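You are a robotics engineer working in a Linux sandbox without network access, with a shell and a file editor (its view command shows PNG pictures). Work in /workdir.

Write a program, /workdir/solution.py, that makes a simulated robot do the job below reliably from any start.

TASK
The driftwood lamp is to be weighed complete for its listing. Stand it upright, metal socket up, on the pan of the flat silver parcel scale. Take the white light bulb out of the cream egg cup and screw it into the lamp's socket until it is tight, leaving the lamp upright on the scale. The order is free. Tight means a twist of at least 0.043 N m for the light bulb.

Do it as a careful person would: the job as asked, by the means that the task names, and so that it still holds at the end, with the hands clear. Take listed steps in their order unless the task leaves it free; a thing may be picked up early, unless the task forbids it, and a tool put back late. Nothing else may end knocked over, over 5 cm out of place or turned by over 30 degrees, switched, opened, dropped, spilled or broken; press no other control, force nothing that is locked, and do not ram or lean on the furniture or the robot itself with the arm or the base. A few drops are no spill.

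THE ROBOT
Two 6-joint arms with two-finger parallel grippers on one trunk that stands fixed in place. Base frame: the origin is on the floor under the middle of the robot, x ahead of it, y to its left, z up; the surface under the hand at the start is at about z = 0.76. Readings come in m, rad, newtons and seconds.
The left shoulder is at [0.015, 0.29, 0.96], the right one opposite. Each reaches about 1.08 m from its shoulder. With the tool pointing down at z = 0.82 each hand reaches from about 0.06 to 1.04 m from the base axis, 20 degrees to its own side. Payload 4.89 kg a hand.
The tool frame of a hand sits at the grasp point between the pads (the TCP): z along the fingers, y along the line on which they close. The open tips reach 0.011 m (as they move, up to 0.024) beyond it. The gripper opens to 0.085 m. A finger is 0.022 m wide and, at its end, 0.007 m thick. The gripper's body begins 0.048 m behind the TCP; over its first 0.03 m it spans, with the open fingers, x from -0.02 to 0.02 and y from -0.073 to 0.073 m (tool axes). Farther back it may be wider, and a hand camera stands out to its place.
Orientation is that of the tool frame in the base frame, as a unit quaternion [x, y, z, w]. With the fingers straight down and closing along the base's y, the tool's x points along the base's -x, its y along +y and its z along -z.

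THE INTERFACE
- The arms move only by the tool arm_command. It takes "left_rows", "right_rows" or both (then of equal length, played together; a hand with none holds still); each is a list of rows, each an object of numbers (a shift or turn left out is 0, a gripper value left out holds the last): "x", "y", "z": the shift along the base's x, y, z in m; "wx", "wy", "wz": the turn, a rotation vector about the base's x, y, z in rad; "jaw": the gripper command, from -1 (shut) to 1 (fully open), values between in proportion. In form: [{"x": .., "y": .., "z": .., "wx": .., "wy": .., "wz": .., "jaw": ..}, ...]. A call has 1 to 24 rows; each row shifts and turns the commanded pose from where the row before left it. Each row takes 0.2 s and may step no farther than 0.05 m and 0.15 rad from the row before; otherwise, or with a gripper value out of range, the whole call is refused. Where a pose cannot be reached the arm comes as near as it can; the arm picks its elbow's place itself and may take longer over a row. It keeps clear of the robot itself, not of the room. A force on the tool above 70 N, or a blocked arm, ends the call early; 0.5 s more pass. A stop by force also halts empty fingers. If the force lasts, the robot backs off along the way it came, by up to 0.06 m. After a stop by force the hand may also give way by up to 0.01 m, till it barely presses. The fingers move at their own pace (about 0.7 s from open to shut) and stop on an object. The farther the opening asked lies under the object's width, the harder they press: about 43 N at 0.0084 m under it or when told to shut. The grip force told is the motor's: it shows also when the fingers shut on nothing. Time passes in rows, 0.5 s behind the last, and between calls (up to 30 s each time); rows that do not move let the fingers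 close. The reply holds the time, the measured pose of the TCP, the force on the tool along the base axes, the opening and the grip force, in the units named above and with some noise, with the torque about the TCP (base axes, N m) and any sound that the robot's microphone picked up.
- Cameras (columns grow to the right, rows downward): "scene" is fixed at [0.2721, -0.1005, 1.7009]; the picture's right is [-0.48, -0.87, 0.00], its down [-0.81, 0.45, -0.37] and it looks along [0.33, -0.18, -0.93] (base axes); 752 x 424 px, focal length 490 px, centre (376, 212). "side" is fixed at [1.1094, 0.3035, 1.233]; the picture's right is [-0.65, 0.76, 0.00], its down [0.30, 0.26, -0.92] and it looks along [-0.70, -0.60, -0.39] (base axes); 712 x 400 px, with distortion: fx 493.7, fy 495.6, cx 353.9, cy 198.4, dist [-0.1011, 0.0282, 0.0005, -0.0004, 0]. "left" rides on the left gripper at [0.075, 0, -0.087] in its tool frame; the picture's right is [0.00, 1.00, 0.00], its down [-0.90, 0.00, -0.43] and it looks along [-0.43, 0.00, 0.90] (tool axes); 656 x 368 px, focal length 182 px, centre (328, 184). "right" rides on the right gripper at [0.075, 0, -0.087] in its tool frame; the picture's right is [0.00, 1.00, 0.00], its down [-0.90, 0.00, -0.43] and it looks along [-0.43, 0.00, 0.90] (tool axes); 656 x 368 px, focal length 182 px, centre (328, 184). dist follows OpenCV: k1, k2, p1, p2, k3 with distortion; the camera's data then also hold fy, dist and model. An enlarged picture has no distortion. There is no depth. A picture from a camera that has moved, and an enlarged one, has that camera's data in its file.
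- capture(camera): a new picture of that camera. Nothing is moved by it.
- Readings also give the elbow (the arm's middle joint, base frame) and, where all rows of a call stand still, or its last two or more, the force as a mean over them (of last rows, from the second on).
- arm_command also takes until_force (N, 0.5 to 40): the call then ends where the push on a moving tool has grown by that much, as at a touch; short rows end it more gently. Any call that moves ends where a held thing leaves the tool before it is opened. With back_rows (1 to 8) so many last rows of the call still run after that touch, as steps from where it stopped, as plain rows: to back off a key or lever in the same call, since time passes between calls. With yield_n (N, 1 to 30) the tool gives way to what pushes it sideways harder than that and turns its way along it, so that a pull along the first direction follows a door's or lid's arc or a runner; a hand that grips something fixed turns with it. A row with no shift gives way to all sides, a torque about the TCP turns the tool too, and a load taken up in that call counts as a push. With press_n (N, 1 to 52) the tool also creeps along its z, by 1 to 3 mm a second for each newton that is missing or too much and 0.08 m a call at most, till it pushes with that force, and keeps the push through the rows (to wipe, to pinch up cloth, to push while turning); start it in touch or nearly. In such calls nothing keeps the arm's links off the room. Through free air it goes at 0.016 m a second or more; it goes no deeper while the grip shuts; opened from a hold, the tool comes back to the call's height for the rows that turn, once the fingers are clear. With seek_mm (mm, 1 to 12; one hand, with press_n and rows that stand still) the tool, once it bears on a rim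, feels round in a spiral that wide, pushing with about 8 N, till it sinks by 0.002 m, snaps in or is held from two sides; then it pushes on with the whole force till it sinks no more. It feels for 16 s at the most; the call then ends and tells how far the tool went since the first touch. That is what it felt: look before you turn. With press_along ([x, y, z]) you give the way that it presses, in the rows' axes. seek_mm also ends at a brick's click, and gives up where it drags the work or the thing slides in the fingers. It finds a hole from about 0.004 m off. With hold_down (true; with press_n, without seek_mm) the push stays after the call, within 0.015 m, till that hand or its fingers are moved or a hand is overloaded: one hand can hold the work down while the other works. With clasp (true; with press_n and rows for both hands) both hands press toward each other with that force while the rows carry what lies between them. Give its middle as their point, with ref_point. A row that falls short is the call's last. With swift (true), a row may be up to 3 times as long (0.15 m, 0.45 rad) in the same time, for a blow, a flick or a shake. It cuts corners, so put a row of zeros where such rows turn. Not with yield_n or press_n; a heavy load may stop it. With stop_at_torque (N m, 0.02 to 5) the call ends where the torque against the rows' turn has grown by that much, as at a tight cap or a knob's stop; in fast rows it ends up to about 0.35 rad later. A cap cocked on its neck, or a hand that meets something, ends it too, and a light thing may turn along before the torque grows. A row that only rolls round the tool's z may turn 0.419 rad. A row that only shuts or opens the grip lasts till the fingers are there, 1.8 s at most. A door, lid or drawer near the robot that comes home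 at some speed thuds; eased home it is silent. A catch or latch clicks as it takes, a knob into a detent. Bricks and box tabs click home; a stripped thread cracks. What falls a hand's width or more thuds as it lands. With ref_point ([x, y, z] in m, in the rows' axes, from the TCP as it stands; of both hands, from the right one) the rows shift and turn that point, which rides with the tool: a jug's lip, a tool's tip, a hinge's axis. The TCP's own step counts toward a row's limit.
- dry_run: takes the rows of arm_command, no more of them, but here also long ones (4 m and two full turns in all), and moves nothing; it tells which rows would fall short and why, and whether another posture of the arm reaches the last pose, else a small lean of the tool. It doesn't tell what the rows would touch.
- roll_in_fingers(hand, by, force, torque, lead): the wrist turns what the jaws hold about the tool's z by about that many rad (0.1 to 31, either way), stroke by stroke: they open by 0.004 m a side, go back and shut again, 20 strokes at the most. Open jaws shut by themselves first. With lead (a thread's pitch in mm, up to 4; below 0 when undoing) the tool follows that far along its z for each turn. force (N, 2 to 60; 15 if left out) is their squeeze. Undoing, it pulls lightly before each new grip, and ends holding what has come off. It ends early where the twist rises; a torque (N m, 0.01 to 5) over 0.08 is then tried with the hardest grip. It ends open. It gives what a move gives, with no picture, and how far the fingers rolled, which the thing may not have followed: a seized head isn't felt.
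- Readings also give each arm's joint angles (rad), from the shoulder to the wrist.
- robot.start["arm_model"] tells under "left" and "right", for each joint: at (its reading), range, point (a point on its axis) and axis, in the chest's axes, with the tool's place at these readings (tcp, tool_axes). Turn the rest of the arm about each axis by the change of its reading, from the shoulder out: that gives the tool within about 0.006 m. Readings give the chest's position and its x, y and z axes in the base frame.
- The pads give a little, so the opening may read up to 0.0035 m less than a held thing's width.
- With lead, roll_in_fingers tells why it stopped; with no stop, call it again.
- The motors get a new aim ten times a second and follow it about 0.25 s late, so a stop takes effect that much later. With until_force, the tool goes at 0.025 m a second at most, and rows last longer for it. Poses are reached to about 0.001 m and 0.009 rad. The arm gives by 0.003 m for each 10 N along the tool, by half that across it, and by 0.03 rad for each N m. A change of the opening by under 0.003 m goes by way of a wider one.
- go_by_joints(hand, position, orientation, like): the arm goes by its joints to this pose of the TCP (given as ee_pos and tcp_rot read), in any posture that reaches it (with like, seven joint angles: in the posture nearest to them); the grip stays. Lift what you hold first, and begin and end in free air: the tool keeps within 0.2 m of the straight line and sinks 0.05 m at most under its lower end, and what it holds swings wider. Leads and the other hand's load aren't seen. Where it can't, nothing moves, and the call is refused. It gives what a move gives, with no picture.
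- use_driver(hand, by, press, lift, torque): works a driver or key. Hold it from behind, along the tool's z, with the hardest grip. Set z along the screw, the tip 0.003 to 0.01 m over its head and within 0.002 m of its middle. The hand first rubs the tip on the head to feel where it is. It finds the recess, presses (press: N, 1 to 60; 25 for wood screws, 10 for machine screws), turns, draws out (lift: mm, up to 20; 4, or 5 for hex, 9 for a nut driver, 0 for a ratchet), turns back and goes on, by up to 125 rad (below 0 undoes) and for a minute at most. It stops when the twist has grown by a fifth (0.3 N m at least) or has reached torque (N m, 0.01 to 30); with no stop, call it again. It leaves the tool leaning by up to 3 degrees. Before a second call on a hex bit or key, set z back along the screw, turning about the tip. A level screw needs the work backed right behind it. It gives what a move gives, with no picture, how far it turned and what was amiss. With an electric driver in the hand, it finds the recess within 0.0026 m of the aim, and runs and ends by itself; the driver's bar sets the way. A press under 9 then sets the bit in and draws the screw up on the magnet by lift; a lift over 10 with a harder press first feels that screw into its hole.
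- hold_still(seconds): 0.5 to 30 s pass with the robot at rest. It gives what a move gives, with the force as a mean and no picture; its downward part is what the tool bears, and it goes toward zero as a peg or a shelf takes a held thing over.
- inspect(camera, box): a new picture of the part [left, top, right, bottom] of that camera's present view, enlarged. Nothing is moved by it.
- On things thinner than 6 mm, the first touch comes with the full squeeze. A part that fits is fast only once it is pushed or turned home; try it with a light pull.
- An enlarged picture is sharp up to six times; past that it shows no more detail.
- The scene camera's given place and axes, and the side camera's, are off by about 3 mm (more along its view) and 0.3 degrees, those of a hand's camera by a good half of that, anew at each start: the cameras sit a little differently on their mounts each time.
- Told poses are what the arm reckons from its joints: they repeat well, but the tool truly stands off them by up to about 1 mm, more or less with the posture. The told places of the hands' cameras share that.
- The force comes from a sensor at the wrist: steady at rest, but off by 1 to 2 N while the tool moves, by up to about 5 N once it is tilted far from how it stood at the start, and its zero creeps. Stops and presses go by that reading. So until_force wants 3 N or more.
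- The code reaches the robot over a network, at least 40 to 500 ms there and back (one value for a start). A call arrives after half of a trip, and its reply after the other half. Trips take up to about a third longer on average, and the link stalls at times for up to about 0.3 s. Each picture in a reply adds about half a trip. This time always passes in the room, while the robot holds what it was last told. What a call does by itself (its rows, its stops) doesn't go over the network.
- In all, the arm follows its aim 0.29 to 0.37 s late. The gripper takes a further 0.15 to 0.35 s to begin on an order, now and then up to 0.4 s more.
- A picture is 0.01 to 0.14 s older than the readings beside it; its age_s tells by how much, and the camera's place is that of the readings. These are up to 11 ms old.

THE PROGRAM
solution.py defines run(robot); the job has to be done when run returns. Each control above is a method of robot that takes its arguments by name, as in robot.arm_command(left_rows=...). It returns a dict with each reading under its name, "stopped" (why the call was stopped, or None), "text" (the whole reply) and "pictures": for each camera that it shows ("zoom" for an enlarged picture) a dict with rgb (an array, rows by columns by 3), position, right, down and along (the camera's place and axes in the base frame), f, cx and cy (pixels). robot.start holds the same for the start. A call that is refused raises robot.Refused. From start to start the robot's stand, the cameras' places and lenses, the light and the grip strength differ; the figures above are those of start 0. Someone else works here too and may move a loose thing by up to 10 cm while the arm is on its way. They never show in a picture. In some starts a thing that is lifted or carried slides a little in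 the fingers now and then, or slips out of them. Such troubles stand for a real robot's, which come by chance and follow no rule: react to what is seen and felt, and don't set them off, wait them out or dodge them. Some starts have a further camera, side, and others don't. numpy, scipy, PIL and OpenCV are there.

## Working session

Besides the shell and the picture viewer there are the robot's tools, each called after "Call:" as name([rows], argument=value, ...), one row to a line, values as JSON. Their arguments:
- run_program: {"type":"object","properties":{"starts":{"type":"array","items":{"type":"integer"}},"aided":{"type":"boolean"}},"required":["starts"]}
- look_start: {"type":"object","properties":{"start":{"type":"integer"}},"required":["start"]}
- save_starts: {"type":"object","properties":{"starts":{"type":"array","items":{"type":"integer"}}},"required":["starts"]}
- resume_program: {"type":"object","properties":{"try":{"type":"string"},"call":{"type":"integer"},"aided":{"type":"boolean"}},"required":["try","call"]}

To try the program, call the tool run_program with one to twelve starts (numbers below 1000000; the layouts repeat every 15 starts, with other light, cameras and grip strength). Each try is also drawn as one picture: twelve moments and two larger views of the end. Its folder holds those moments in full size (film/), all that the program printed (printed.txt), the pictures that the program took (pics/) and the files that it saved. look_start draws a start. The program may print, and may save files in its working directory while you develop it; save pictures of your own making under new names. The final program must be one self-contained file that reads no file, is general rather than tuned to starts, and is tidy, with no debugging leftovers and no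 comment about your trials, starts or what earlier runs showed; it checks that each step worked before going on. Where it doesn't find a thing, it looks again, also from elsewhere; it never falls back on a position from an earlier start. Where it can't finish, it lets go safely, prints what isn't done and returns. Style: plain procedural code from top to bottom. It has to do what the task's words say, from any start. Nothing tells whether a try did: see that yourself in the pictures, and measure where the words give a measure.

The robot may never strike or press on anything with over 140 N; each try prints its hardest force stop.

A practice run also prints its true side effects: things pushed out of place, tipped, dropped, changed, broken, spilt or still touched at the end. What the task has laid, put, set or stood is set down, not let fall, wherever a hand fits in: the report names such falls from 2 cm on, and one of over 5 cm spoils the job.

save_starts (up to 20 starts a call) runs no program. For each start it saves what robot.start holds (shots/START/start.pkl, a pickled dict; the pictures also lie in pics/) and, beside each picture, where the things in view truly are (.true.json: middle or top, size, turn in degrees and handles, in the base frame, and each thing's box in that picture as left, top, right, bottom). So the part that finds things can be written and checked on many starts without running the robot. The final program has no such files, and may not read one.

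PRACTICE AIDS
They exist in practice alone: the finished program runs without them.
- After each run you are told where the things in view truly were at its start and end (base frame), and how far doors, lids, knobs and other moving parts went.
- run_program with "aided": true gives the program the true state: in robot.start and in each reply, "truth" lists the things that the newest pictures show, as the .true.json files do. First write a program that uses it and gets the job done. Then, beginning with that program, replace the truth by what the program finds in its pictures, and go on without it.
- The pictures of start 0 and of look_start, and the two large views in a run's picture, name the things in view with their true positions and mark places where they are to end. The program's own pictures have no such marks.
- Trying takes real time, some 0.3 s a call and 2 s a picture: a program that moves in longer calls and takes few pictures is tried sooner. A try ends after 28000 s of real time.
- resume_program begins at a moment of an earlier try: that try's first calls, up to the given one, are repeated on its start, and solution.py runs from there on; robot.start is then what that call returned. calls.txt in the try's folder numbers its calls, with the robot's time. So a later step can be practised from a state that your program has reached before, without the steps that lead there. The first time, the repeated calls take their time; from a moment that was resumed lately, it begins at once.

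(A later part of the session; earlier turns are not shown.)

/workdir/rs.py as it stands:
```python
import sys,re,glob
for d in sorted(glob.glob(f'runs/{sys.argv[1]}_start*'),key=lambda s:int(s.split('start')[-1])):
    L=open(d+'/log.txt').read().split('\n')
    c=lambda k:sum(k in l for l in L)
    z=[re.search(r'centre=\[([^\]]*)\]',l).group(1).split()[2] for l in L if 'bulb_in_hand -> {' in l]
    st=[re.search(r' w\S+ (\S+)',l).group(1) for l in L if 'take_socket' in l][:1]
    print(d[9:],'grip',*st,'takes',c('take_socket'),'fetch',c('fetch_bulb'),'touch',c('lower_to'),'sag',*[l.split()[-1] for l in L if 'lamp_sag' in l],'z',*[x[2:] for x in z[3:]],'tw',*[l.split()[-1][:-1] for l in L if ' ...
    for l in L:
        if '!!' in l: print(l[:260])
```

Call:
run_program(starts=[26,27,28,29,30,31,32,33,34,35,36,37])

```text
start 26: the program ran to its end; ended at 258 s after 152 calls; force stops 0; side effects: none; picture: runs/010_start26/film.png
truly, at the start (base frame, m): driftwood lamp middle [0.639, -0.044, 0.803], turned 178.0 degrees; parcel scale pan top [0.503, -0.55, 0.778], turned -90.0 degrees; lamp switch middle [0.631, -0.014, 0.806], slid to 0.0 (shut 0.0, open 0.007); lamp cord middle [0.648, -0.395, 0.764]; towel tassel middle [0.751, -0.003, 0.782]; woven basket middle [0.819, 0.077, 0.847], turned -90.0 degrees; lamp plug middle [0.785, -0.46, 0.769], turned 0.0 degrees; parcel scale middle [0.485, -0.55, 0.769], turned -90.0 degrees; towel tassel middle [0.763, -0.009, 0.778]; towel tassel middle [0.781, -0.013, 0.78]; spray cleaner trigger middle [0.902, -0.635, 0.985], turned to -0.0 degrees (shut 0.0, open 20.0); fringed towel middle [0.811, 0.075, 0.78], its own corners [[0.87, 0.136, 0.783], [0.872, 0.013, 0.776], [0.879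, 0.014, 0.797], [0.875, 0.136, 0.793]], 26% lying open; towel tassel middle [0.796, -0.014, 0.782]; plastic wrap middle [0.813, 0.229, 0.798]; round wooden tray middle [0.817, 0.07, 0.771], turned -90.0 degrees; spray cleaner middle [0.89, -0.6, 0.895], turned 110.0 degrees
truly, at the end (base frame, m): driftwood lamp middle [0.504, -0.552, 0.843], turned 94.0 degrees; parcel scale pan top [0.503, -0.55, 0.778], turned -90.0 degrees; coffee mug middle [0.519, 0.496, 0.819], turned -90.0 degrees; light bulb middle [0.503, -0.543, 0.938], turned 80.0 degrees; china coaster middle [0.518, 0.506, 0.766], turned -90.0 degrees; footed bowl middle [0.628, 0.412, 0.794], turned -90.0 degrees; lamp switch middle [0.5, -0.543, 0.872], slid to 0.0 (shut 0.0, open 0.007); smoked glass leaf dish middle [0.674, 0.528, 0.772], turned -90.0 degrees; lamp cord middle [0.633, -0.44, 0.767]
truly, parts that move: lamp switch slides from 0 (shut) to 7 (open) mm: 0 at the start, 0 to 0 on the way, 0 at the end; spray cleaner trigger turns from 0 (shut) to 20 (open) degrees: -0 at the start, -0 to -0 on the way, -0 at the end; parcel scale tare button slides from 0 (shut) to 2 (open) mm: -0 at the start, -0 to -0 on the way, -0 at the end; centre contact slides from 0 (shut) to 2 (open) mm: -0 at the start, -0 to 1.2 on the way, 1.2 at the end
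Done: the lamp stands on the scale with its bulb screwed tight.

start 27: the program ran to its end; ended at 258 s after 130 calls; force stops 0; side effects: none; picture: runs/010_start27/film.png
truly, at the start (base frame, m): driftwood lamp middle [0.689, -0.044, 0.803], turned 178.0 degrees; parcel scale pan top [0.553, -0.55, 0.778], turned -90.0 degrees; lamp cord middle [0.698, -0.395, 0.764]; parcel scale middle [0.535, -0.55, 0.769], turned -90.0 degrees; lamp plug middle [0.835, -0.46, 0.769], turned 0.0 degrees; parcel scale tare button middle [0.449, -0.605, 0.779], slid to -0.0 (shut 0.0, open 0.002); towel tassel middle [0.801, -0.003, 0.782]; towel tassel middle [0.813, -0.008, 0.778]; light bulb middle [0.9, -0.22, 0.819], turned -90.0 degrees; sponge middle [0.925, -0.47, 0.776]; spray cleaner trigger middle [0.953, -0.634, 0.985], turned to -0.0 degrees (shut 0.0, open 20.0); blue egg cup middle [0.93, -0.335, 0.791], turned -90.0 degrees; woven basket middle [0.869, 0.078, 0.847], turned -90.0 degrees; spray cleaner middle [0.94, -0.6, 0.895], turned 110.0 degrees; towel tassel middle [0.831, -0.013, 0.78]; towel tassel middle [0.846, -0.014, 0.782]
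truly, at the end (base frame, m): driftwood lamp middle [0.551, -0.552, 0.843], turned 98.0 degrees; parcel scale pan top [0.553, -0.55, 0.778], turned -90.0 degrees; coffee mug middle [0.569, 0.496, 0.819], turned -90.0 degrees; light bulb middle [0.549, -0.543, 0.938], turned 84.0 degrees; china coaster middle [0.568, 0.506, 0.766], turned -90.0 degrees; footed bowl middle [0.677, 0.413, 0.794], turned -90.0 degrees; lamp switch middle [0.546, -0.544, 0.872], slid to 0.0 (shut 0.0, open 0.007)
truly, parts that move: parcel scale tare button slides from 0 (shut) to 2 (open) mm: -0 at the start, -0 to -0 on the way, -0 at the end; spray cleaner trigger turns from 0 (shut) to 20 (open) degrees: -0 at the start, -0 to -0 on the way, -0 at the end; lamp switch slides from 0 (shut) to 7 (open) mm: 0 at the start, 0 to 0 on the way, 0 at the end; centre contact slides from 0 (shut) to 2 (open) mm: -0 at the start, -0 to 1.2 on the way, 1.2 at the end
Done: the lamp stands on the scale with its bulb screwed tight.

start 28: the program ran to its end; ended at 265 s after 143 calls; force stops 0; side effects: none; picture: runs/010_start28/film.png
truly, at the start (base frame, m): driftwood lamp middle [0.639, -0.044, 0.803], turned 178.0 degrees; parcel scale pan top [0.503, -0.55, 0.778], turned -90.0 degrees; lamp cord middle [0.648, -0.395, 0.764]; lamp switch middle [0.631, -0.014, 0.806], slid to 0.0 (shut 0.0, open 0.007); parcel scale middle [0.485, -0.55, 0.769], turned -90.0 degrees; lamp plug middle [0.785, -0.46, 0.769], turned 0.0 degrees; woven basket middle [0.819, 0.077, 0.847], turned -90.0 degrees; towel tassel middle [0.751, -0.003, 0.782]; parcel scale tare button middle [0.399, -0.605, 0.779], slid to -0.0 (shut 0.0, open 0.002); towel tassel middle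 [0.763, -0.009, 0.778]; light bulb middle [0.85, -0.22, 0.819], turned -90.0 degrees; towel tassel middle [0.781, -0.013, 0.78]; towel tassel middle [0.796, -0.014, 0.782]; fringed towel middle [0.811, 0.075, 0.78], its own corners [[0.87, 0.136, 0.783], [0.872, 0.013, 0.776], [0.879, 0.014, 0.797], [0.875, 0.136, 0.793]], 26% lying open; blue egg cup middle [0.88, -0.335, 0.791], turned -90.0 degrees; towel tassel middle [0.815, -0.014, 0.782]
truly, at the end (base frame, m): driftwood lamp middle [0.504, -0.548, 0.843], turned 99.0 degrees; parcel scale pan top [0.503, -0.55, 0.778], turned -90.0 degrees; coffee mug middle [0.519, 0.496, 0.819], turned -90.0 degrees; light bulb middle [0.502, -0.539, 0.938], turned 27.0 degrees; china coaster middle [0.518, 0.506, 0.766], turned -90.0 degrees; footed bowl middle [0.628, 0.412, 0.794], turned -90.0 degrees; lamp switch middle [0.499, -0.539, 0.872], slid to 0.0 (shut 0.0, open 0.007); smoked glass leaf dish middle [0.674, 0.528, 0.772], turned -90.0 degrees; lamp cord middle [0.629, -0.441, 0.767]
truly, parts that move: lamp switch slides from 0 (shut) to 7 (open) mm: 0 at the start, 0 to 0 on the way, 0 at the end; parcel scale tare button slides from 0 (shut) to 2 (open) mm: -0 at the start, -0 to -0 on the way, -0 at the end; centre contact slides from 0 (shut) to 2 (open) mm: -0 at the start, -0 to -0 on the way, -0 at the end
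Done: the lamp stands on the scale with its bulb screwed tight.

start 29: the program ran to its end; ended at 242 s after 141 calls; force stops 0; side effects: none; picture: runs/010_start29/film.png
truly, at the start (base frame, m): driftwood lamp middle [0.639, -0.044, 0.803], turned 178.0 degrees; parcel scale pan top [0.503, -0.55, 0.778], turned -90.0 degrees; lamp switch middle [0.631, -0.014, 0.806], slid to 0.0 (shut 0.0, open 0.007); woven basket middle [0.819, 0.077, 0.847], turned -90.0 degrees; lamp cord middle [0.648, -0.395, 0.764]; towel tassel middle [0.751, -0.003, 0.782]; towel tassel middle [0.763, -0.009, 0.778]; lamp plug middle [0.785, -0.46, 0.769], turned 0.0 degrees; parcel scale middle [0.485, -0.55, 0.769], turned -90.0 degrees; fringed towel middle [0.811, 0.075, 0.78], its own corners [[0.87, 0.136, 0.783], [0.872, 0.013, 0.776], [0.879, 0.014, 0.797], [0.875, 0.136, 0.793]], 26% lying open; towel tassel middle [0.781, -0.013, 0.78]; towel tassel middle [0.796, -0.014, 0.782]; round wooden tray middle [0.817, 0.07, 0.771], turned -90.0 degrees; plastic wrap middle [0.813, 0.229, 0.798]; towel tassel middle [0.815, -0.014, 0.782]; espresso cup middle [0.801, 0.229, 0.797], turned -90.0 degrees
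truly, at the end (base frame, m): driftwood lamp middle [0.499, -0.548, 0.843], turned 89.0 degrees; parcel scale pan top [0.503, -0.55, 0.778], turned -90.0 degrees; coffee mug middle [0.519, 0.496, 0.819], turned -90.0 degrees; light bulb middle [0.499, -0.539, 0.938], turned 75.0 degrees; china coaster middle [0.518, 0.506, 0.766], turned -90.0 degrees; footed bowl middle [0.628, 0.412, 0.794], turned -90.0 degrees; lamp switch middle [0.496, -0.539, 0.872], slid to 0.0 (shut 0.0, open 0.007); smoked glass leaf dish middle [0.674, 0.528, 0.772], turned -90.0 degrees; lamp cord middle [0.633, -0.44, 0.766]
truly, parts that move: lamp switch slides from 0 (shut) to 7 (open) mm: 0 at the start, 0 to 0 on the way, 0 at the end; parcel scale tare button slides from 0 (shut) to 2 (open) mm: -0 at the start, -0 to -0 on the way, -0 at the end; centre contact slides from 0 (shut) to 2 (open) mm: -0 at the start, -0 to 1.2 on the way, 1.2 at the end
Done: the lamp stands on the scale with its bulb screwed tight.

start 30: the program ran to its end; ended at 253 s after 150 calls; force stops 0; side effects: none; picture: runs/010_start30/film.png
truly, at the start (base frame, m): driftwood lamp middle [0.639, 0.006, 0.803], turned 178.0 degrees; parcel scale pan top [0.503, -0.5, 0.778], turned -90.0 degrees; lamp cord middle [0.648, -0.345, 0.764]; parcel scale middle [0.485, -0.5, 0.769], turned -90.0 degrees; lamp plug middle [0.785, -0.41, 0.769], turned 0.0 degrees; parcel scale tare button middle [0.399, -0.555, 0.779], slid to -0.0 (shut 0.0, open 0.002); towel tassel middle [0.751, 0.047, 0.782]; woven basket middle [0.819, 0.128, 0.847], turned -90.0 degrees; towel tassel middle [0.763, 0.042, 0.778]; towel tassel middle [0.781, 0.037, 0.78]; fringed towel middle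 [0.811, 0.125, 0.78], its own corners [[0.87, 0.186, 0.783], [0.872, 0.063, 0.776], [0.879, 0.064, 0.797], [0.875, 0.186, 0.793]], 26% lying open; towel tassel middle [0.796, 0.036, 0.782]; plastic wrap middle [0.813, 0.279, 0.798]; sponge middle [0.875, -0.42, 0.776]; round wooden tray middle [0.816, 0.12, 0.771], turned -90.0 degrees; light bulb middle [0.85, -0.17, 0.819], turned -90.0 degrees
truly, at the end (base frame, m): driftwood lamp middle [0.506, -0.495, 0.843], turned 88.0 degrees; parcel scale pan top [0.503, -0.5, 0.778], turned -90.0 degrees; light bulb middle [0.506, -0.486, 0.938], turned 84.0 degrees; coffee mug middle [0.519, 0.546, 0.819], turned -90.0 degrees; lamp switch middle [0.503, -0.486, 0.872], slid to 0.0 (shut 0.0, open 0.007); footed bowl middle [0.627, 0.463, 0.794], turned -90.0 degrees; china coaster middle [0.518, 0.556, 0.766], turned -90.0 degrees; lamp cord middle [0.633, -0.39, 0.766]; parcel scale middle [0.485, -0.5, 0.769], turned -90.0 degrees; smoked glass leaf dish middle [0.674, 0.578, 0.772], turned -90.0 degrees; right long flap middle [0.535, 0.794, 0.931], turned to 104.0 degrees (shut 0.0, open 150.0)
truly, parts that move: parcel scale tare button slides from 0 (shut) to 2 (open) mm: -0 at the start, -0 to -0 on the way, -0 at the end; right long flap turns from 0 (shut) to 150 (open) degrees: 104 at the start, 104 to 104 on the way, 104 at the end; spray cleaner trigger turns from 0 (shut) to 20 (open) degrees: -0 at the start, -0 to -0 on the way, -0 at the end; lamp switch slides from 0 (shut) to 7 (open) mm: 0 at the start, 0 to 0 on the way, 0 at the end; centre contact slides from 0 (shut) to 2 (open) mm: -0 at the start, -0 to 1.2 on the way, 1.2 at the end
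Done: the lamp stands on the scale with its bulb screwed tight.

start 31: the program ran to its end; ended at 266 s after 140 calls; force stops 0; side effects: none; picture: runs/010_start31/film.png
truly, at the start (base frame, m): driftwood lamp middle [0.689, -0.044, 0.803], turned 178.0 degrees; parcel scale pan top [0.553, -0.55, 0.778], turned -90.0 degrees; parcel scale middle [0.535, -0.55, 0.769], turned -90.0 degrees; parcel scale tare button middle [0.449, -0.605, 0.779], slid to -0.0 (shut 0.0, open 0.002); lamp cord middle [0.698, -0.395, 0.764]; spray cleaner trigger middle [0.952, -0.635, 0.985], turned to -0.0 degrees (shut 0.0, open 20.0); lamp plug middle [0.835, -0.46, 0.769], turned 0.0 degrees; towel tassel middle [0.801, -0.003, 0.782]; woven basket middle [0.869, 0.077, 0.847], turned -90.0 degrees; spray cleaner middle [0.94, -0.6, 0.895], turned 110.0 degrees; towel tassel middle [0.813, -0.009, 0.778]; footed bowl middle [0.678, 0.412, 0.794], turned -90.0 degrees; plastic wrap middle [0.863, 0.229, 0.798]; towel tassel middle [0.831, -0.013, 0.78]; fringed towel middle [0.861, 0.075, 0.78], its own corners [[0.92, 0.136, 0.783], [0.922, 0.013, 0.776], [0.929, 0.014, 0.797], [0.925, 0.136, 0.793]], 26% lying open; towel tassel middle [0.846, -0.014, 0.782]
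truly, at the end (base frame, m): driftwood lamp middle [0.555, -0.548, 0.843], turned 95.0 degrees; parcel scale pan top [0.553, -0.55, 0.778], turned -90.0 degrees; coffee mug middle [0.569, 0.496, 0.819], turned -90.0 degrees; light bulb middle [0.555, -0.539, 0.938], turned 83.0 degrees; china coaster middle [0.568, 0.506, 0.766], turned -90.0 degrees; footed bowl middle [0.678, 0.412, 0.794], turned -90.0 degrees; lamp switch middle [0.551, -0.539, 0.872], slid to 0.0 (shut 0.0, open 0.007)
truly, parts that move: parcel scale tare button slides from 0 (shut) to 2 (open) mm: -0 at the start, -0 to -0 on the way, -0 at the end; spray cleaner trigger turns from 0 (shut) to 20 (open) degrees: -0 at the start, -0 to -0 on the way, -0 at the end; lamp switch slides from 0 (shut) to 7 (open) mm: 0 at the start, 0 to 0 on the way, 0 at the end; centre contact slides from 0 (shut) to 2 (open) mm: -0 at the start, -0 to -0 on the way, -0 at the end
Done: the lamp stands on the scale with its bulb screwed tight.

start 32: the program ran to its end; ended at 332 s after 157 calls; force stops 0; side effects: none; picture: runs/010_start32/film.png
truly, at the start (base frame, m): driftwood lamp middle [0.639, -0.044, 0.803], turned 178.0 degrees; parcel scale pan top [0.503, -0.55, 0.778], turned -90.0 degrees; lamp cord middle [0.648, -0.395, 0.764]; parcel scale middle [0.485, -0.55, 0.769], turned -90.0 degrees; lamp switch middle [0.631, -0.014, 0.806], slid to 0.0 (shut 0.0, open 0.007); parcel scale tare button middle [0.399, -0.605, 0.779], slid to -0.0 (shut 0.0, open 0.002); lamp plug middle [0.785, -0.46, 0.769], turned 0.0 degrees; towel tassel middle [0.751, -0.003, 0.782]; woven basket middle [0.819, 0.077, 0.847], turned -90.0 degrees; towel tassel middle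 [0.763, -0.009, 0.778]; towel tassel middle [0.781, -0.013, 0.78]; spray cleaner trigger middle [0.902, -0.635, 0.985], turned to -0.0 degrees (shut 0.0, open 20.0); towel tassel middle [0.796, -0.014, 0.782]; spray cleaner middle [0.89, -0.6, 0.895], turned 110.0 degrees; fringed towel middle [0.811, 0.075, 0.78], its own corners [[0.87, 0.136, 0.783], [0.872, 0.013, 0.776], [0.879, 0.014, 0.797], [0.875, 0.136, 0.793]], 26% lying open; sponge middle [0.875, -0.47, 0.776]
truly, at the end (base frame, m): driftwood lamp middle [0.503, -0.556, 0.843], turned 86.0 degrees; parcel scale pan top [0.503, -0.55, 0.778], turned -90.0 degrees; coffee mug middle [0.519, 0.496, 0.819], turned -90.0 degrees; light bulb middle [0.504, -0.547, 0.938], turned 72.0 degrees; china coaster middle [0.518, 0.506, 0.766], turned -90.0 degrees; footed bowl middle [0.628, 0.412, 0.794], turned -90.0 degrees; lamp switch middle [0.5, -0.546, 0.872], slid to 0.0 (shut 0.0, open 0.007); smoked glass leaf dish middle [0.674, 0.528, 0.772], turned -90.0 degrees; lamp cord middle [0.634, -0.44, 0.766]
truly, parts that move: lamp switch slides from 0 (shut) to 7 (open) mm: 0 at the start, 0 to 0 on the way, 0 at the end; parcel scale tare button slides from 0 (shut) to 2 (open) mm: -0 at the start, -0 to -0 on the way, -0 at the end; spray cleaner trigger turns from 0 (shut) to 20 (open) degrees: -0 at the start, -0 to -0 on the way, -0 at the end; purse flap turns from 0 (shut) to 165 (open) degrees: -0 at the start, -0 to -0 on the way, -0 at the end; right long flap turns from 0 (shut) to 150 (open) degrees: 104 at the start, 104 to 104 on the way, 104 at the end; centre contact slides from 0 (shut) to 2 (open) mm: -0 at the start, -0 to 1.2 on the way, 1.2 at the end
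Done: the lamp stands on the scale with its bulb screwed tight.

start 33: the program ran to its end; ended at 253 s after 150 calls; force stops 0; side effects: none; picture: runs/010_start33/film.png
truly, at the start (base frame, m): driftwood lamp middle [0.639, 0.006, 0.803], turned 178.0 degrees; parcel scale pan top [0.503, -0.5, 0.778], turned -90.0 degrees; lamp cord middle [0.648, -0.345, 0.764]; parcel scale middle [0.485, -0.5, 0.769], turned -90.0 degrees; lamp switch middle [0.631, 0.036, 0.806], slid to 0.0 (shut 0.0, open 0.007); parcel scale tare button middle [0.399, -0.555, 0.779], slid to -0.0 (shut 0.0, open 0.002); lamp plug middle [0.785, -0.41, 0.769], turned 0.0 degrees; woven basket middle [0.819, 0.127, 0.847], turned -90.0 degrees; towel tassel middle [0.751, 0.047, 0.782]; towel tassel middle [0.763, 0.041, 0.778]; towel tassel middle [0.781, 0.037, 0.78]; fringed towel middle [0.812, 0.125, 0.78], its own corners [[0.87, 0.186, 0.783], [0.872, 0.063, 0.776], [0.879, 0.064, 0.797], [0.875, 0.186, 0.793]], 26% lying open; plastic wrap middle [0.813, 0.279, 0.798]; towel tassel middle [0.796, 0.036, 0.782]; sponge middle [0.875, -0.42, 0.776]; spray cleaner middle [0.89, -0.55, 0.895], turned 110.0 degrees
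truly, at the end (base frame, m): driftwood lamp middle [0.504, -0.497, 0.843], turned 88.0 degrees; parcel scale pan top [0.503, -0.5, 0.778], turned -90.0 degrees; light bulb middle [0.504, -0.488, 0.938], turned 81.0 degrees; coffee mug middle [0.519, 0.546, 0.819], turned -90.0 degrees; lamp switch middle [0.5, -0.488, 0.872], slid to 0.0 (shut 0.0, open 0.007); footed bowl middle [0.628, 0.462, 0.794], turned -90.0 degrees; china coaster middle [0.518, 0.556, 0.766], turned -90.0 degrees; lamp cord middle [0.634, -0.39, 0.767]; parcel scale middle [0.485, -0.5, 0.769], turned -90.0 degrees; smoked glass leaf dish middle [0.674, 0.578, 0.772], turned -90.0 degrees
truly, parts that move: lamp switch slides from 0 (shut) to 7 (open) mm: 0 at the start, 0 to 0 on the way, 0 at the end; parcel scale tare button slides from 0 (shut) to 2 (open) mm: -0 at the start, -0 to -0 on the way, -0 at the end; centre contact slides from 0 (shut) to 2 (open) mm: -0 at the start, -0 to 1.2 on the way, 1.2 at the end
Done: the lamp stands on the scale with its bulb screwed tight.

start 34: the program ran to its end; ended at 286 s after 135 calls; force stops 0; side effects: none; picture: runs/010_start34/film.png
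truly, at the start (base frame, m): driftwood lamp middle [0.689, -0.044, 0.803], turned 178.0 degrees; parcel scale pan top [0.553, -0.55, 0.778], turned -90.0 degrees; lamp switch middle [0.681, -0.014, 0.806], slid to 0.0 (shut 0.0, open 0.007); woven basket middle [0.869, 0.078, 0.847], turned -90.0 degrees; lamp cord middle [0.698, -0.395, 0.764]; plastic wrap middle [0.863, 0.229, 0.798]; towel tassel middle [0.801, -0.003, 0.782]; espresso cup middle [0.851, 0.229, 0.797], turned -90.0 degrees; parcel scale middle [0.535, -0.55, 0.769], turned -90.0 degrees; fringed towel middle [0.861, 0.075, 0.78], its own corners [[0.92, 0.136, 0.783], [0.922, 0.013, 0.776], [0.929, 0.014, 0.797], [0.925, 0.136, 0.793]], 26% lying open; towel tassel middle [0.813, -0.008, 0.778]; towel tassel middle [0.831, -0.013, 0.78]; round wooden tray middle [0.866, 0.07, 0.771], turned -90.0 degrees; square saucer middle [0.863, 0.228, 0.767], turned -88.0 degrees; towel tassel middle [0.846, -0.014, 0.782]; towel tassel middle [0.865, -0.014, 0.782]
truly, at the end (base frame, m): driftwood lamp middle [0.558, -0.542, 0.843], turned 99.0 degrees; parcel scale pan top [0.553, -0.55, 0.778], turned -90.0 degrees; coffee mug middle [0.569, 0.496, 0.819], turned -90.0 degrees; light bulb middle [0.557, -0.533, 0.938], turned 88.0 degrees; china coaster middle [0.568, 0.506, 0.766], turned -90.0 degrees; footed bowl middle [0.677, 0.413, 0.794], turned -90.0 degrees; lamp switch middle [0.553, -0.533, 0.872], slid to 0.0 (shut 0.0, open 0.007)
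truly, parts that move: lamp switch slides from 0 (shut) to 7 (open) mm: 0 at the start, 0 to 0 on the way, 0 at the end; parcel scale tare button slides from 0 (shut) to 2 (open) mm: -0 at the start, -0 to -0 on the way, -0 at the end; spray cleaner trigger turns from 0 (shut) to 20 (open) degrees: -0 at the start, -0 to -0 on the way, -0 at the end; centre contact slides from 0 (shut) to 2 (open) mm: -0 at the start, -0 to 1.2 on the way, 1.2 at the end
Done: the lamp stands on the scale with its bulb screwed tight.

start 35: the program ran to its end; ended at 248 s after 146 calls; force stops 0; side effects: none; picture: runs/010_start35/film.png
truly, at the start (base frame, m): driftwood lamp middle [0.639, -0.044, 0.803], turned 178.0 degrees; parcel scale pan top [0.503, -0.55, 0.778], turned -90.0 degrees; lamp switch middle [0.631, -0.014, 0.806], slid to 0.0 (shut 0.0, open 0.007); parcel scale middle [0.485, -0.55, 0.769], turned -90.0 degrees; parcel scale tare button middle [0.399, -0.605, 0.779], slid to -0.0 (shut 0.0, open 0.002); towel tassel middle [0.751, -0.003, 0.782]; lamp cord middle [0.648, -0.395, 0.764]; towel tassel middle [0.763, -0.009, 0.778]; woven basket middle [0.819, 0.077, 0.847], turned -90.0 degrees; towel tassel middle [0.781, -0.013, 0.78]; towel tassel middle [0.796, -0.014, 0.782]; towel tassel middle [0.815, -0.014, 0.782]; fringed towel middle [0.811, 0.075, 0.78], its own corners [[0.87, 0.136, 0.783], [0.872, 0.013, 0.776], [0.879, 0.014, 0.797], [0.875, 0.136, 0.793]], 26% lying open; lamp plug middle [0.785, -0.46, 0.769], turned 0.0 degrees; towel tassel middle [0.832, -0.014, 0.782]; round wooden tray middle [0.817, 0.07, 0.771], turned -90.0 degrees
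truly, at the end (base frame, m): driftwood lamp middle [0.506, -0.554, 0.843], turned 92.0 degrees; parcel scale pan top [0.503, -0.55, 0.778], turned -90.0 degrees; coffee mug middle [0.519, 0.496, 0.819], turned -90.0 degrees; light bulb middle [0.505, -0.545, 0.938], turned 78.0 degrees; china coaster middle [0.518, 0.506, 0.766], turned -90.0 degrees; footed bowl middle [0.628, 0.412, 0.794], turned -90.0 degrees; lamp switch middle [0.502, -0.545, 0.872], slid to 0.0 (shut 0.0, open 0.007); smoked glass leaf dish middle [0.674, 0.528, 0.772], turned -90.0 degrees; lamp cord middle [0.633, -0.44, 0.767]
truly, parts that move: lamp switch slides from 0 (shut) to 7 (open) mm: 0 at the start, 0 to 0 on the way, 0 at the end; parcel scale tare button slides from 0 (shut) to 2 (open) mm: -0 at the start, -0 to -0 on the way, -0 at the end; spray cleaner trigger turns from 0 (shut) to 20 (open) degrees: -0 at the start, -0 to -0 on the way, -0 at the end; centre contact slides from 0 (shut) to 2 (open) mm: -0 at the start, -0 to -0 on the way, -0 at the end
Done: the lamp stands on the scale with its bulb screwed tight.

start 36: the program ran to its end; ended at 251 s after 145 calls; force stops 0; side effects: none; picture: runs/010_start36/film.png
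truly, at the start (base frame, m): driftwood lamp middle [0.639, 0.006, 0.803], turned 178.0 degrees; parcel scale pan top [0.503, -0.5, 0.778], turned -90.0 degrees; lamp cord middle [0.648, -0.345, 0.764]; lamp switch middle [0.631, 0.036, 0.806], slid to 0.0 (shut 0.0, open 0.007); parcel scale middle [0.485, -0.5, 0.769], turned -90.0 degrees; lamp plug middle [0.785, -0.41, 0.769], turned 0.0 degrees; towel tassel middle [0.751, 0.047, 0.782]; parcel scale tare button middle [0.399, -0.555, 0.779], slid to -0.0 (shut 0.0, open 0.002); woven basket middle [0.819, 0.127, 0.847], turned -90.0 degrees; towel tassel middle [0.763, 0.041, 0.778]; light bulb middle [0.85, -0.17, 0.819], turned -90.0 degrees; towel tassel middle [0.781, 0.037, 0.78]; blue egg cup middle [0.88, -0.285, 0.791], turned -90.0 degrees; sponge middle [0.875, -0.42, 0.776]; towel tassel middle [0.796, 0.036, 0.782]; fringed towel middle [0.812, 0.125, 0.78], its own corners [[0.87, 0.186, 0.783], [0.872, 0.063, 0.776], [0.879, 0.064, 0.797], [0.875, 0.186, 0.793]], 26% lying open
truly, at the end (base frame, m): driftwood lamp middle [0.506, -0.498, 0.843], turned 96.0 degrees; parcel scale pan top [0.503, -0.5, 0.778], turned -90.0 degrees; light bulb middle [0.505, -0.489, 0.938], turned 86.0 degrees; coffee mug middle [0.519, 0.546, 0.819], turned -90.0 degrees; lamp switch middle [0.502, -0.489, 0.872], slid to 0.0 (shut 0.0, open 0.007); footed bowl middle [0.628, 0.462, 0.794], turned -90.0 degrees; china coaster middle [0.518, 0.556, 0.766], turned -90.0 degrees; lamp cord middle [0.632, -0.39, 0.767]; parcel scale middle [0.485, -0.5, 0.769], turned -90.0 degrees; smoked glass leaf dish middle [0.674, 0.578, 0.772], turned -90.0 degrees
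truly, parts that move: lamp switch slides from 0 (shut) to 7 (open) mm: 0 at the start, 0 to 0 on the way, 0 at the end; parcel scale tare button slides from 0 (shut) to 2 (open) mm: -0 at the start, -0 to -0 on the way, -0 at the end; spray cleaner trigger turns from 0 (shut) to 20 (open) degrees: -0 at the start, -0 to -0 on the way, -0 at the end; centre contact slides from 0 (shut) to 2 (open) mm: -0 at the start, -0 to 1.2 on the way, 1.2 at the end
Done: the lamp stands on the scale with its bulb screwed tight.

start 37: the program ran to its end; ended at 280 s after 156 calls; force stops 0; side effects: none; picture: runs/010_start37/film.png
truly, at the start (base frame, m): driftwood lamp middle [0.689, -0.044, 0.803], turned 178.0 degrees; parcel scale pan top [0.553, -0.55, 0.778], turned -90.0 degrees; parcel scale middle [0.535, -0.55, 0.769], turned -90.0 degrees; lamp cord middle [0.698, -0.395, 0.764]; parcel scale tare button middle [0.449, -0.605, 0.779], slid to -0.0 (shut 0.0, open 0.002); towel tassel middle [0.801, -0.003, 0.782]; towel tassel middle [0.813, -0.009, 0.778]; lamp plug middle [0.835, -0.46, 0.769], turned 0.0 degrees; woven basket middle [0.869, 0.077, 0.847], turned -90.0 degrees; towel tassel middle [0.831, -0.013, 0.78]; fringed towel middle [0.861, 0.075, 0.78], its own corners [[0.92, 0.136, 0.783], [0.922, 0.013, 0.776], [0.929, 0.014, 0.797], [0.925, 0.136, 0.793]], 26% lying open; towel tassel middle [0.846, -0.014, 0.782]; plastic wrap middle [0.863, 0.229, 0.798]; round wooden tray middle [0.867, 0.07, 0.771], turned -90.0 degrees; espresso cup middle [0.851, 0.229, 0.797], turned -90.0 degrees; footed bowl middle [0.678, 0.412, 0.794], turned -90.0 degrees
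truly, at the end (base frame, m): driftwood lamp middle [0.55, -0.555, 0.843], turned 98.0 degrees; parcel scale pan top [0.553, -0.55, 0.778], turned -90.0 degrees; coffee mug middle [0.569, 0.496, 0.819], turned -90.0 degrees; light bulb middle [0.549, -0.546, 0.938], turned 81.0 degrees; china coaster middle [0.568, 0.506, 0.766], turned -90.0 degrees; footed bowl middle [0.678, 0.412, 0.794], turned -90.0 degrees; lamp switch middle [0.546, -0.546, 0.872], slid to 0.0 (shut 0.0, open 0.007)
truly, parts that move: parcel scale tare button slides from 0 (shut) to 2 (open) mm: -0 at the start, -0 to -0 on the way, -0 at the end; spray cleaner trigger turns from 0 (shut) to 20 (open) degrees: -0 at the start, -0 to -0 on the way, -0 at the end; lamp switch slides from 0 (shut) to 7 (open) mm: 0 at the start, 0 to 0 on the way, 0 at the end; centre contact slides from 0 (shut) to 2 (open) mm: -0 at the start, -0 to -0 on the way, -0 at the end
Done: the lamp stands on the scale with its bulb screwed tight.
```

```bash
cd /workdir && python3 rs.py 010
```

```text
start26 grip 31.7 takes 2 fetch 1 touch 3 sag 0.0005 z 9678 9679 9661 9641 9626 9609 tw 0.015 0.055 0.067 0.062 0.060 0.090 None: scale_in nopip 0
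start27 grip 21.6 takes 2 fetch 1 touch 3 sag 0.0020 z 9682 968 9662 9646 9627 9609 tw -0.016 0.060 None: nopip 0
start28 grip 21.7 takes 2 fetch 1 touch 3 sag 0.0030 z 9685 9686 9668 965 9633 9614 961 tw -0.010 0.027 0.135 None: nopip 0
start29 grip 39.7 takes 2 fetch 1 touch 3 sag 0.0020 z 9681 968 9661 9643 9626 9608 tw -0.016 0.035 0.050 0.077 None: nopip 0
start30 grip 38.3 takes 2 fetch 1 touch 3 sag 0.0015 z 9678 9679 9663 9645 9626 961 tw 0.001 0.047 0.010 0.050 0.057 0.130 None: scale_in nopip 0
start31 grip 25.3 takes 2 fetch 1 touch 3 sag 0.0015 z 968 968 9662 9645 9625 9607 tw 0.003 0.035 0.050 0.092 None: nopip 0
start32 grip 22.2 takes 2 fetch 1 touch 3 sag -0.0005 z 9676 9676 9657 9638 962 9605 tw 0.015 0.050 0.050 0.065 0.072 0.127 None: scale_in scale_in nopip 0
start33 grip 31.7 takes 2 fetch 1 touch 3 sag 0.0010 z 9697 9698 9679 9662 9644 9628 tw -0.010 0.040 0.055 0.057 0.055 0.115 None: nopip 0
start34 grip 31.5 takes 2 fetch 1 touch 3 sag 0.0035 z 9681 968 9662 9644 9627 9609 tw 0.001 0.042 0.082 None: nopip 0
start35 grip 29.0 takes 2 fetch 1 touch 3 sag -0.0000 z 9681 9678 9662 9645 9626 9609 tw 0.001 0.055 0.065 0.060 0.077 None: scale_in nopip 0
start36 grip 42.5 takes 2 fetch 1 touch 3 sag 0.0015 z 968 9679 9662 9643 9626 9611 tw -0.006 0.037 0.055 0.055 0.122 None: nopip 0
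start37 grip 35.5 takes 2 fetch 1 touch 3 sag 0.0005 z 9684 9681 9664 9647 9629 9613 tw 0.006 -0.000 0.045 0.017 0.027 0.125 None: scale_in lamp_close_in nopip 2
```

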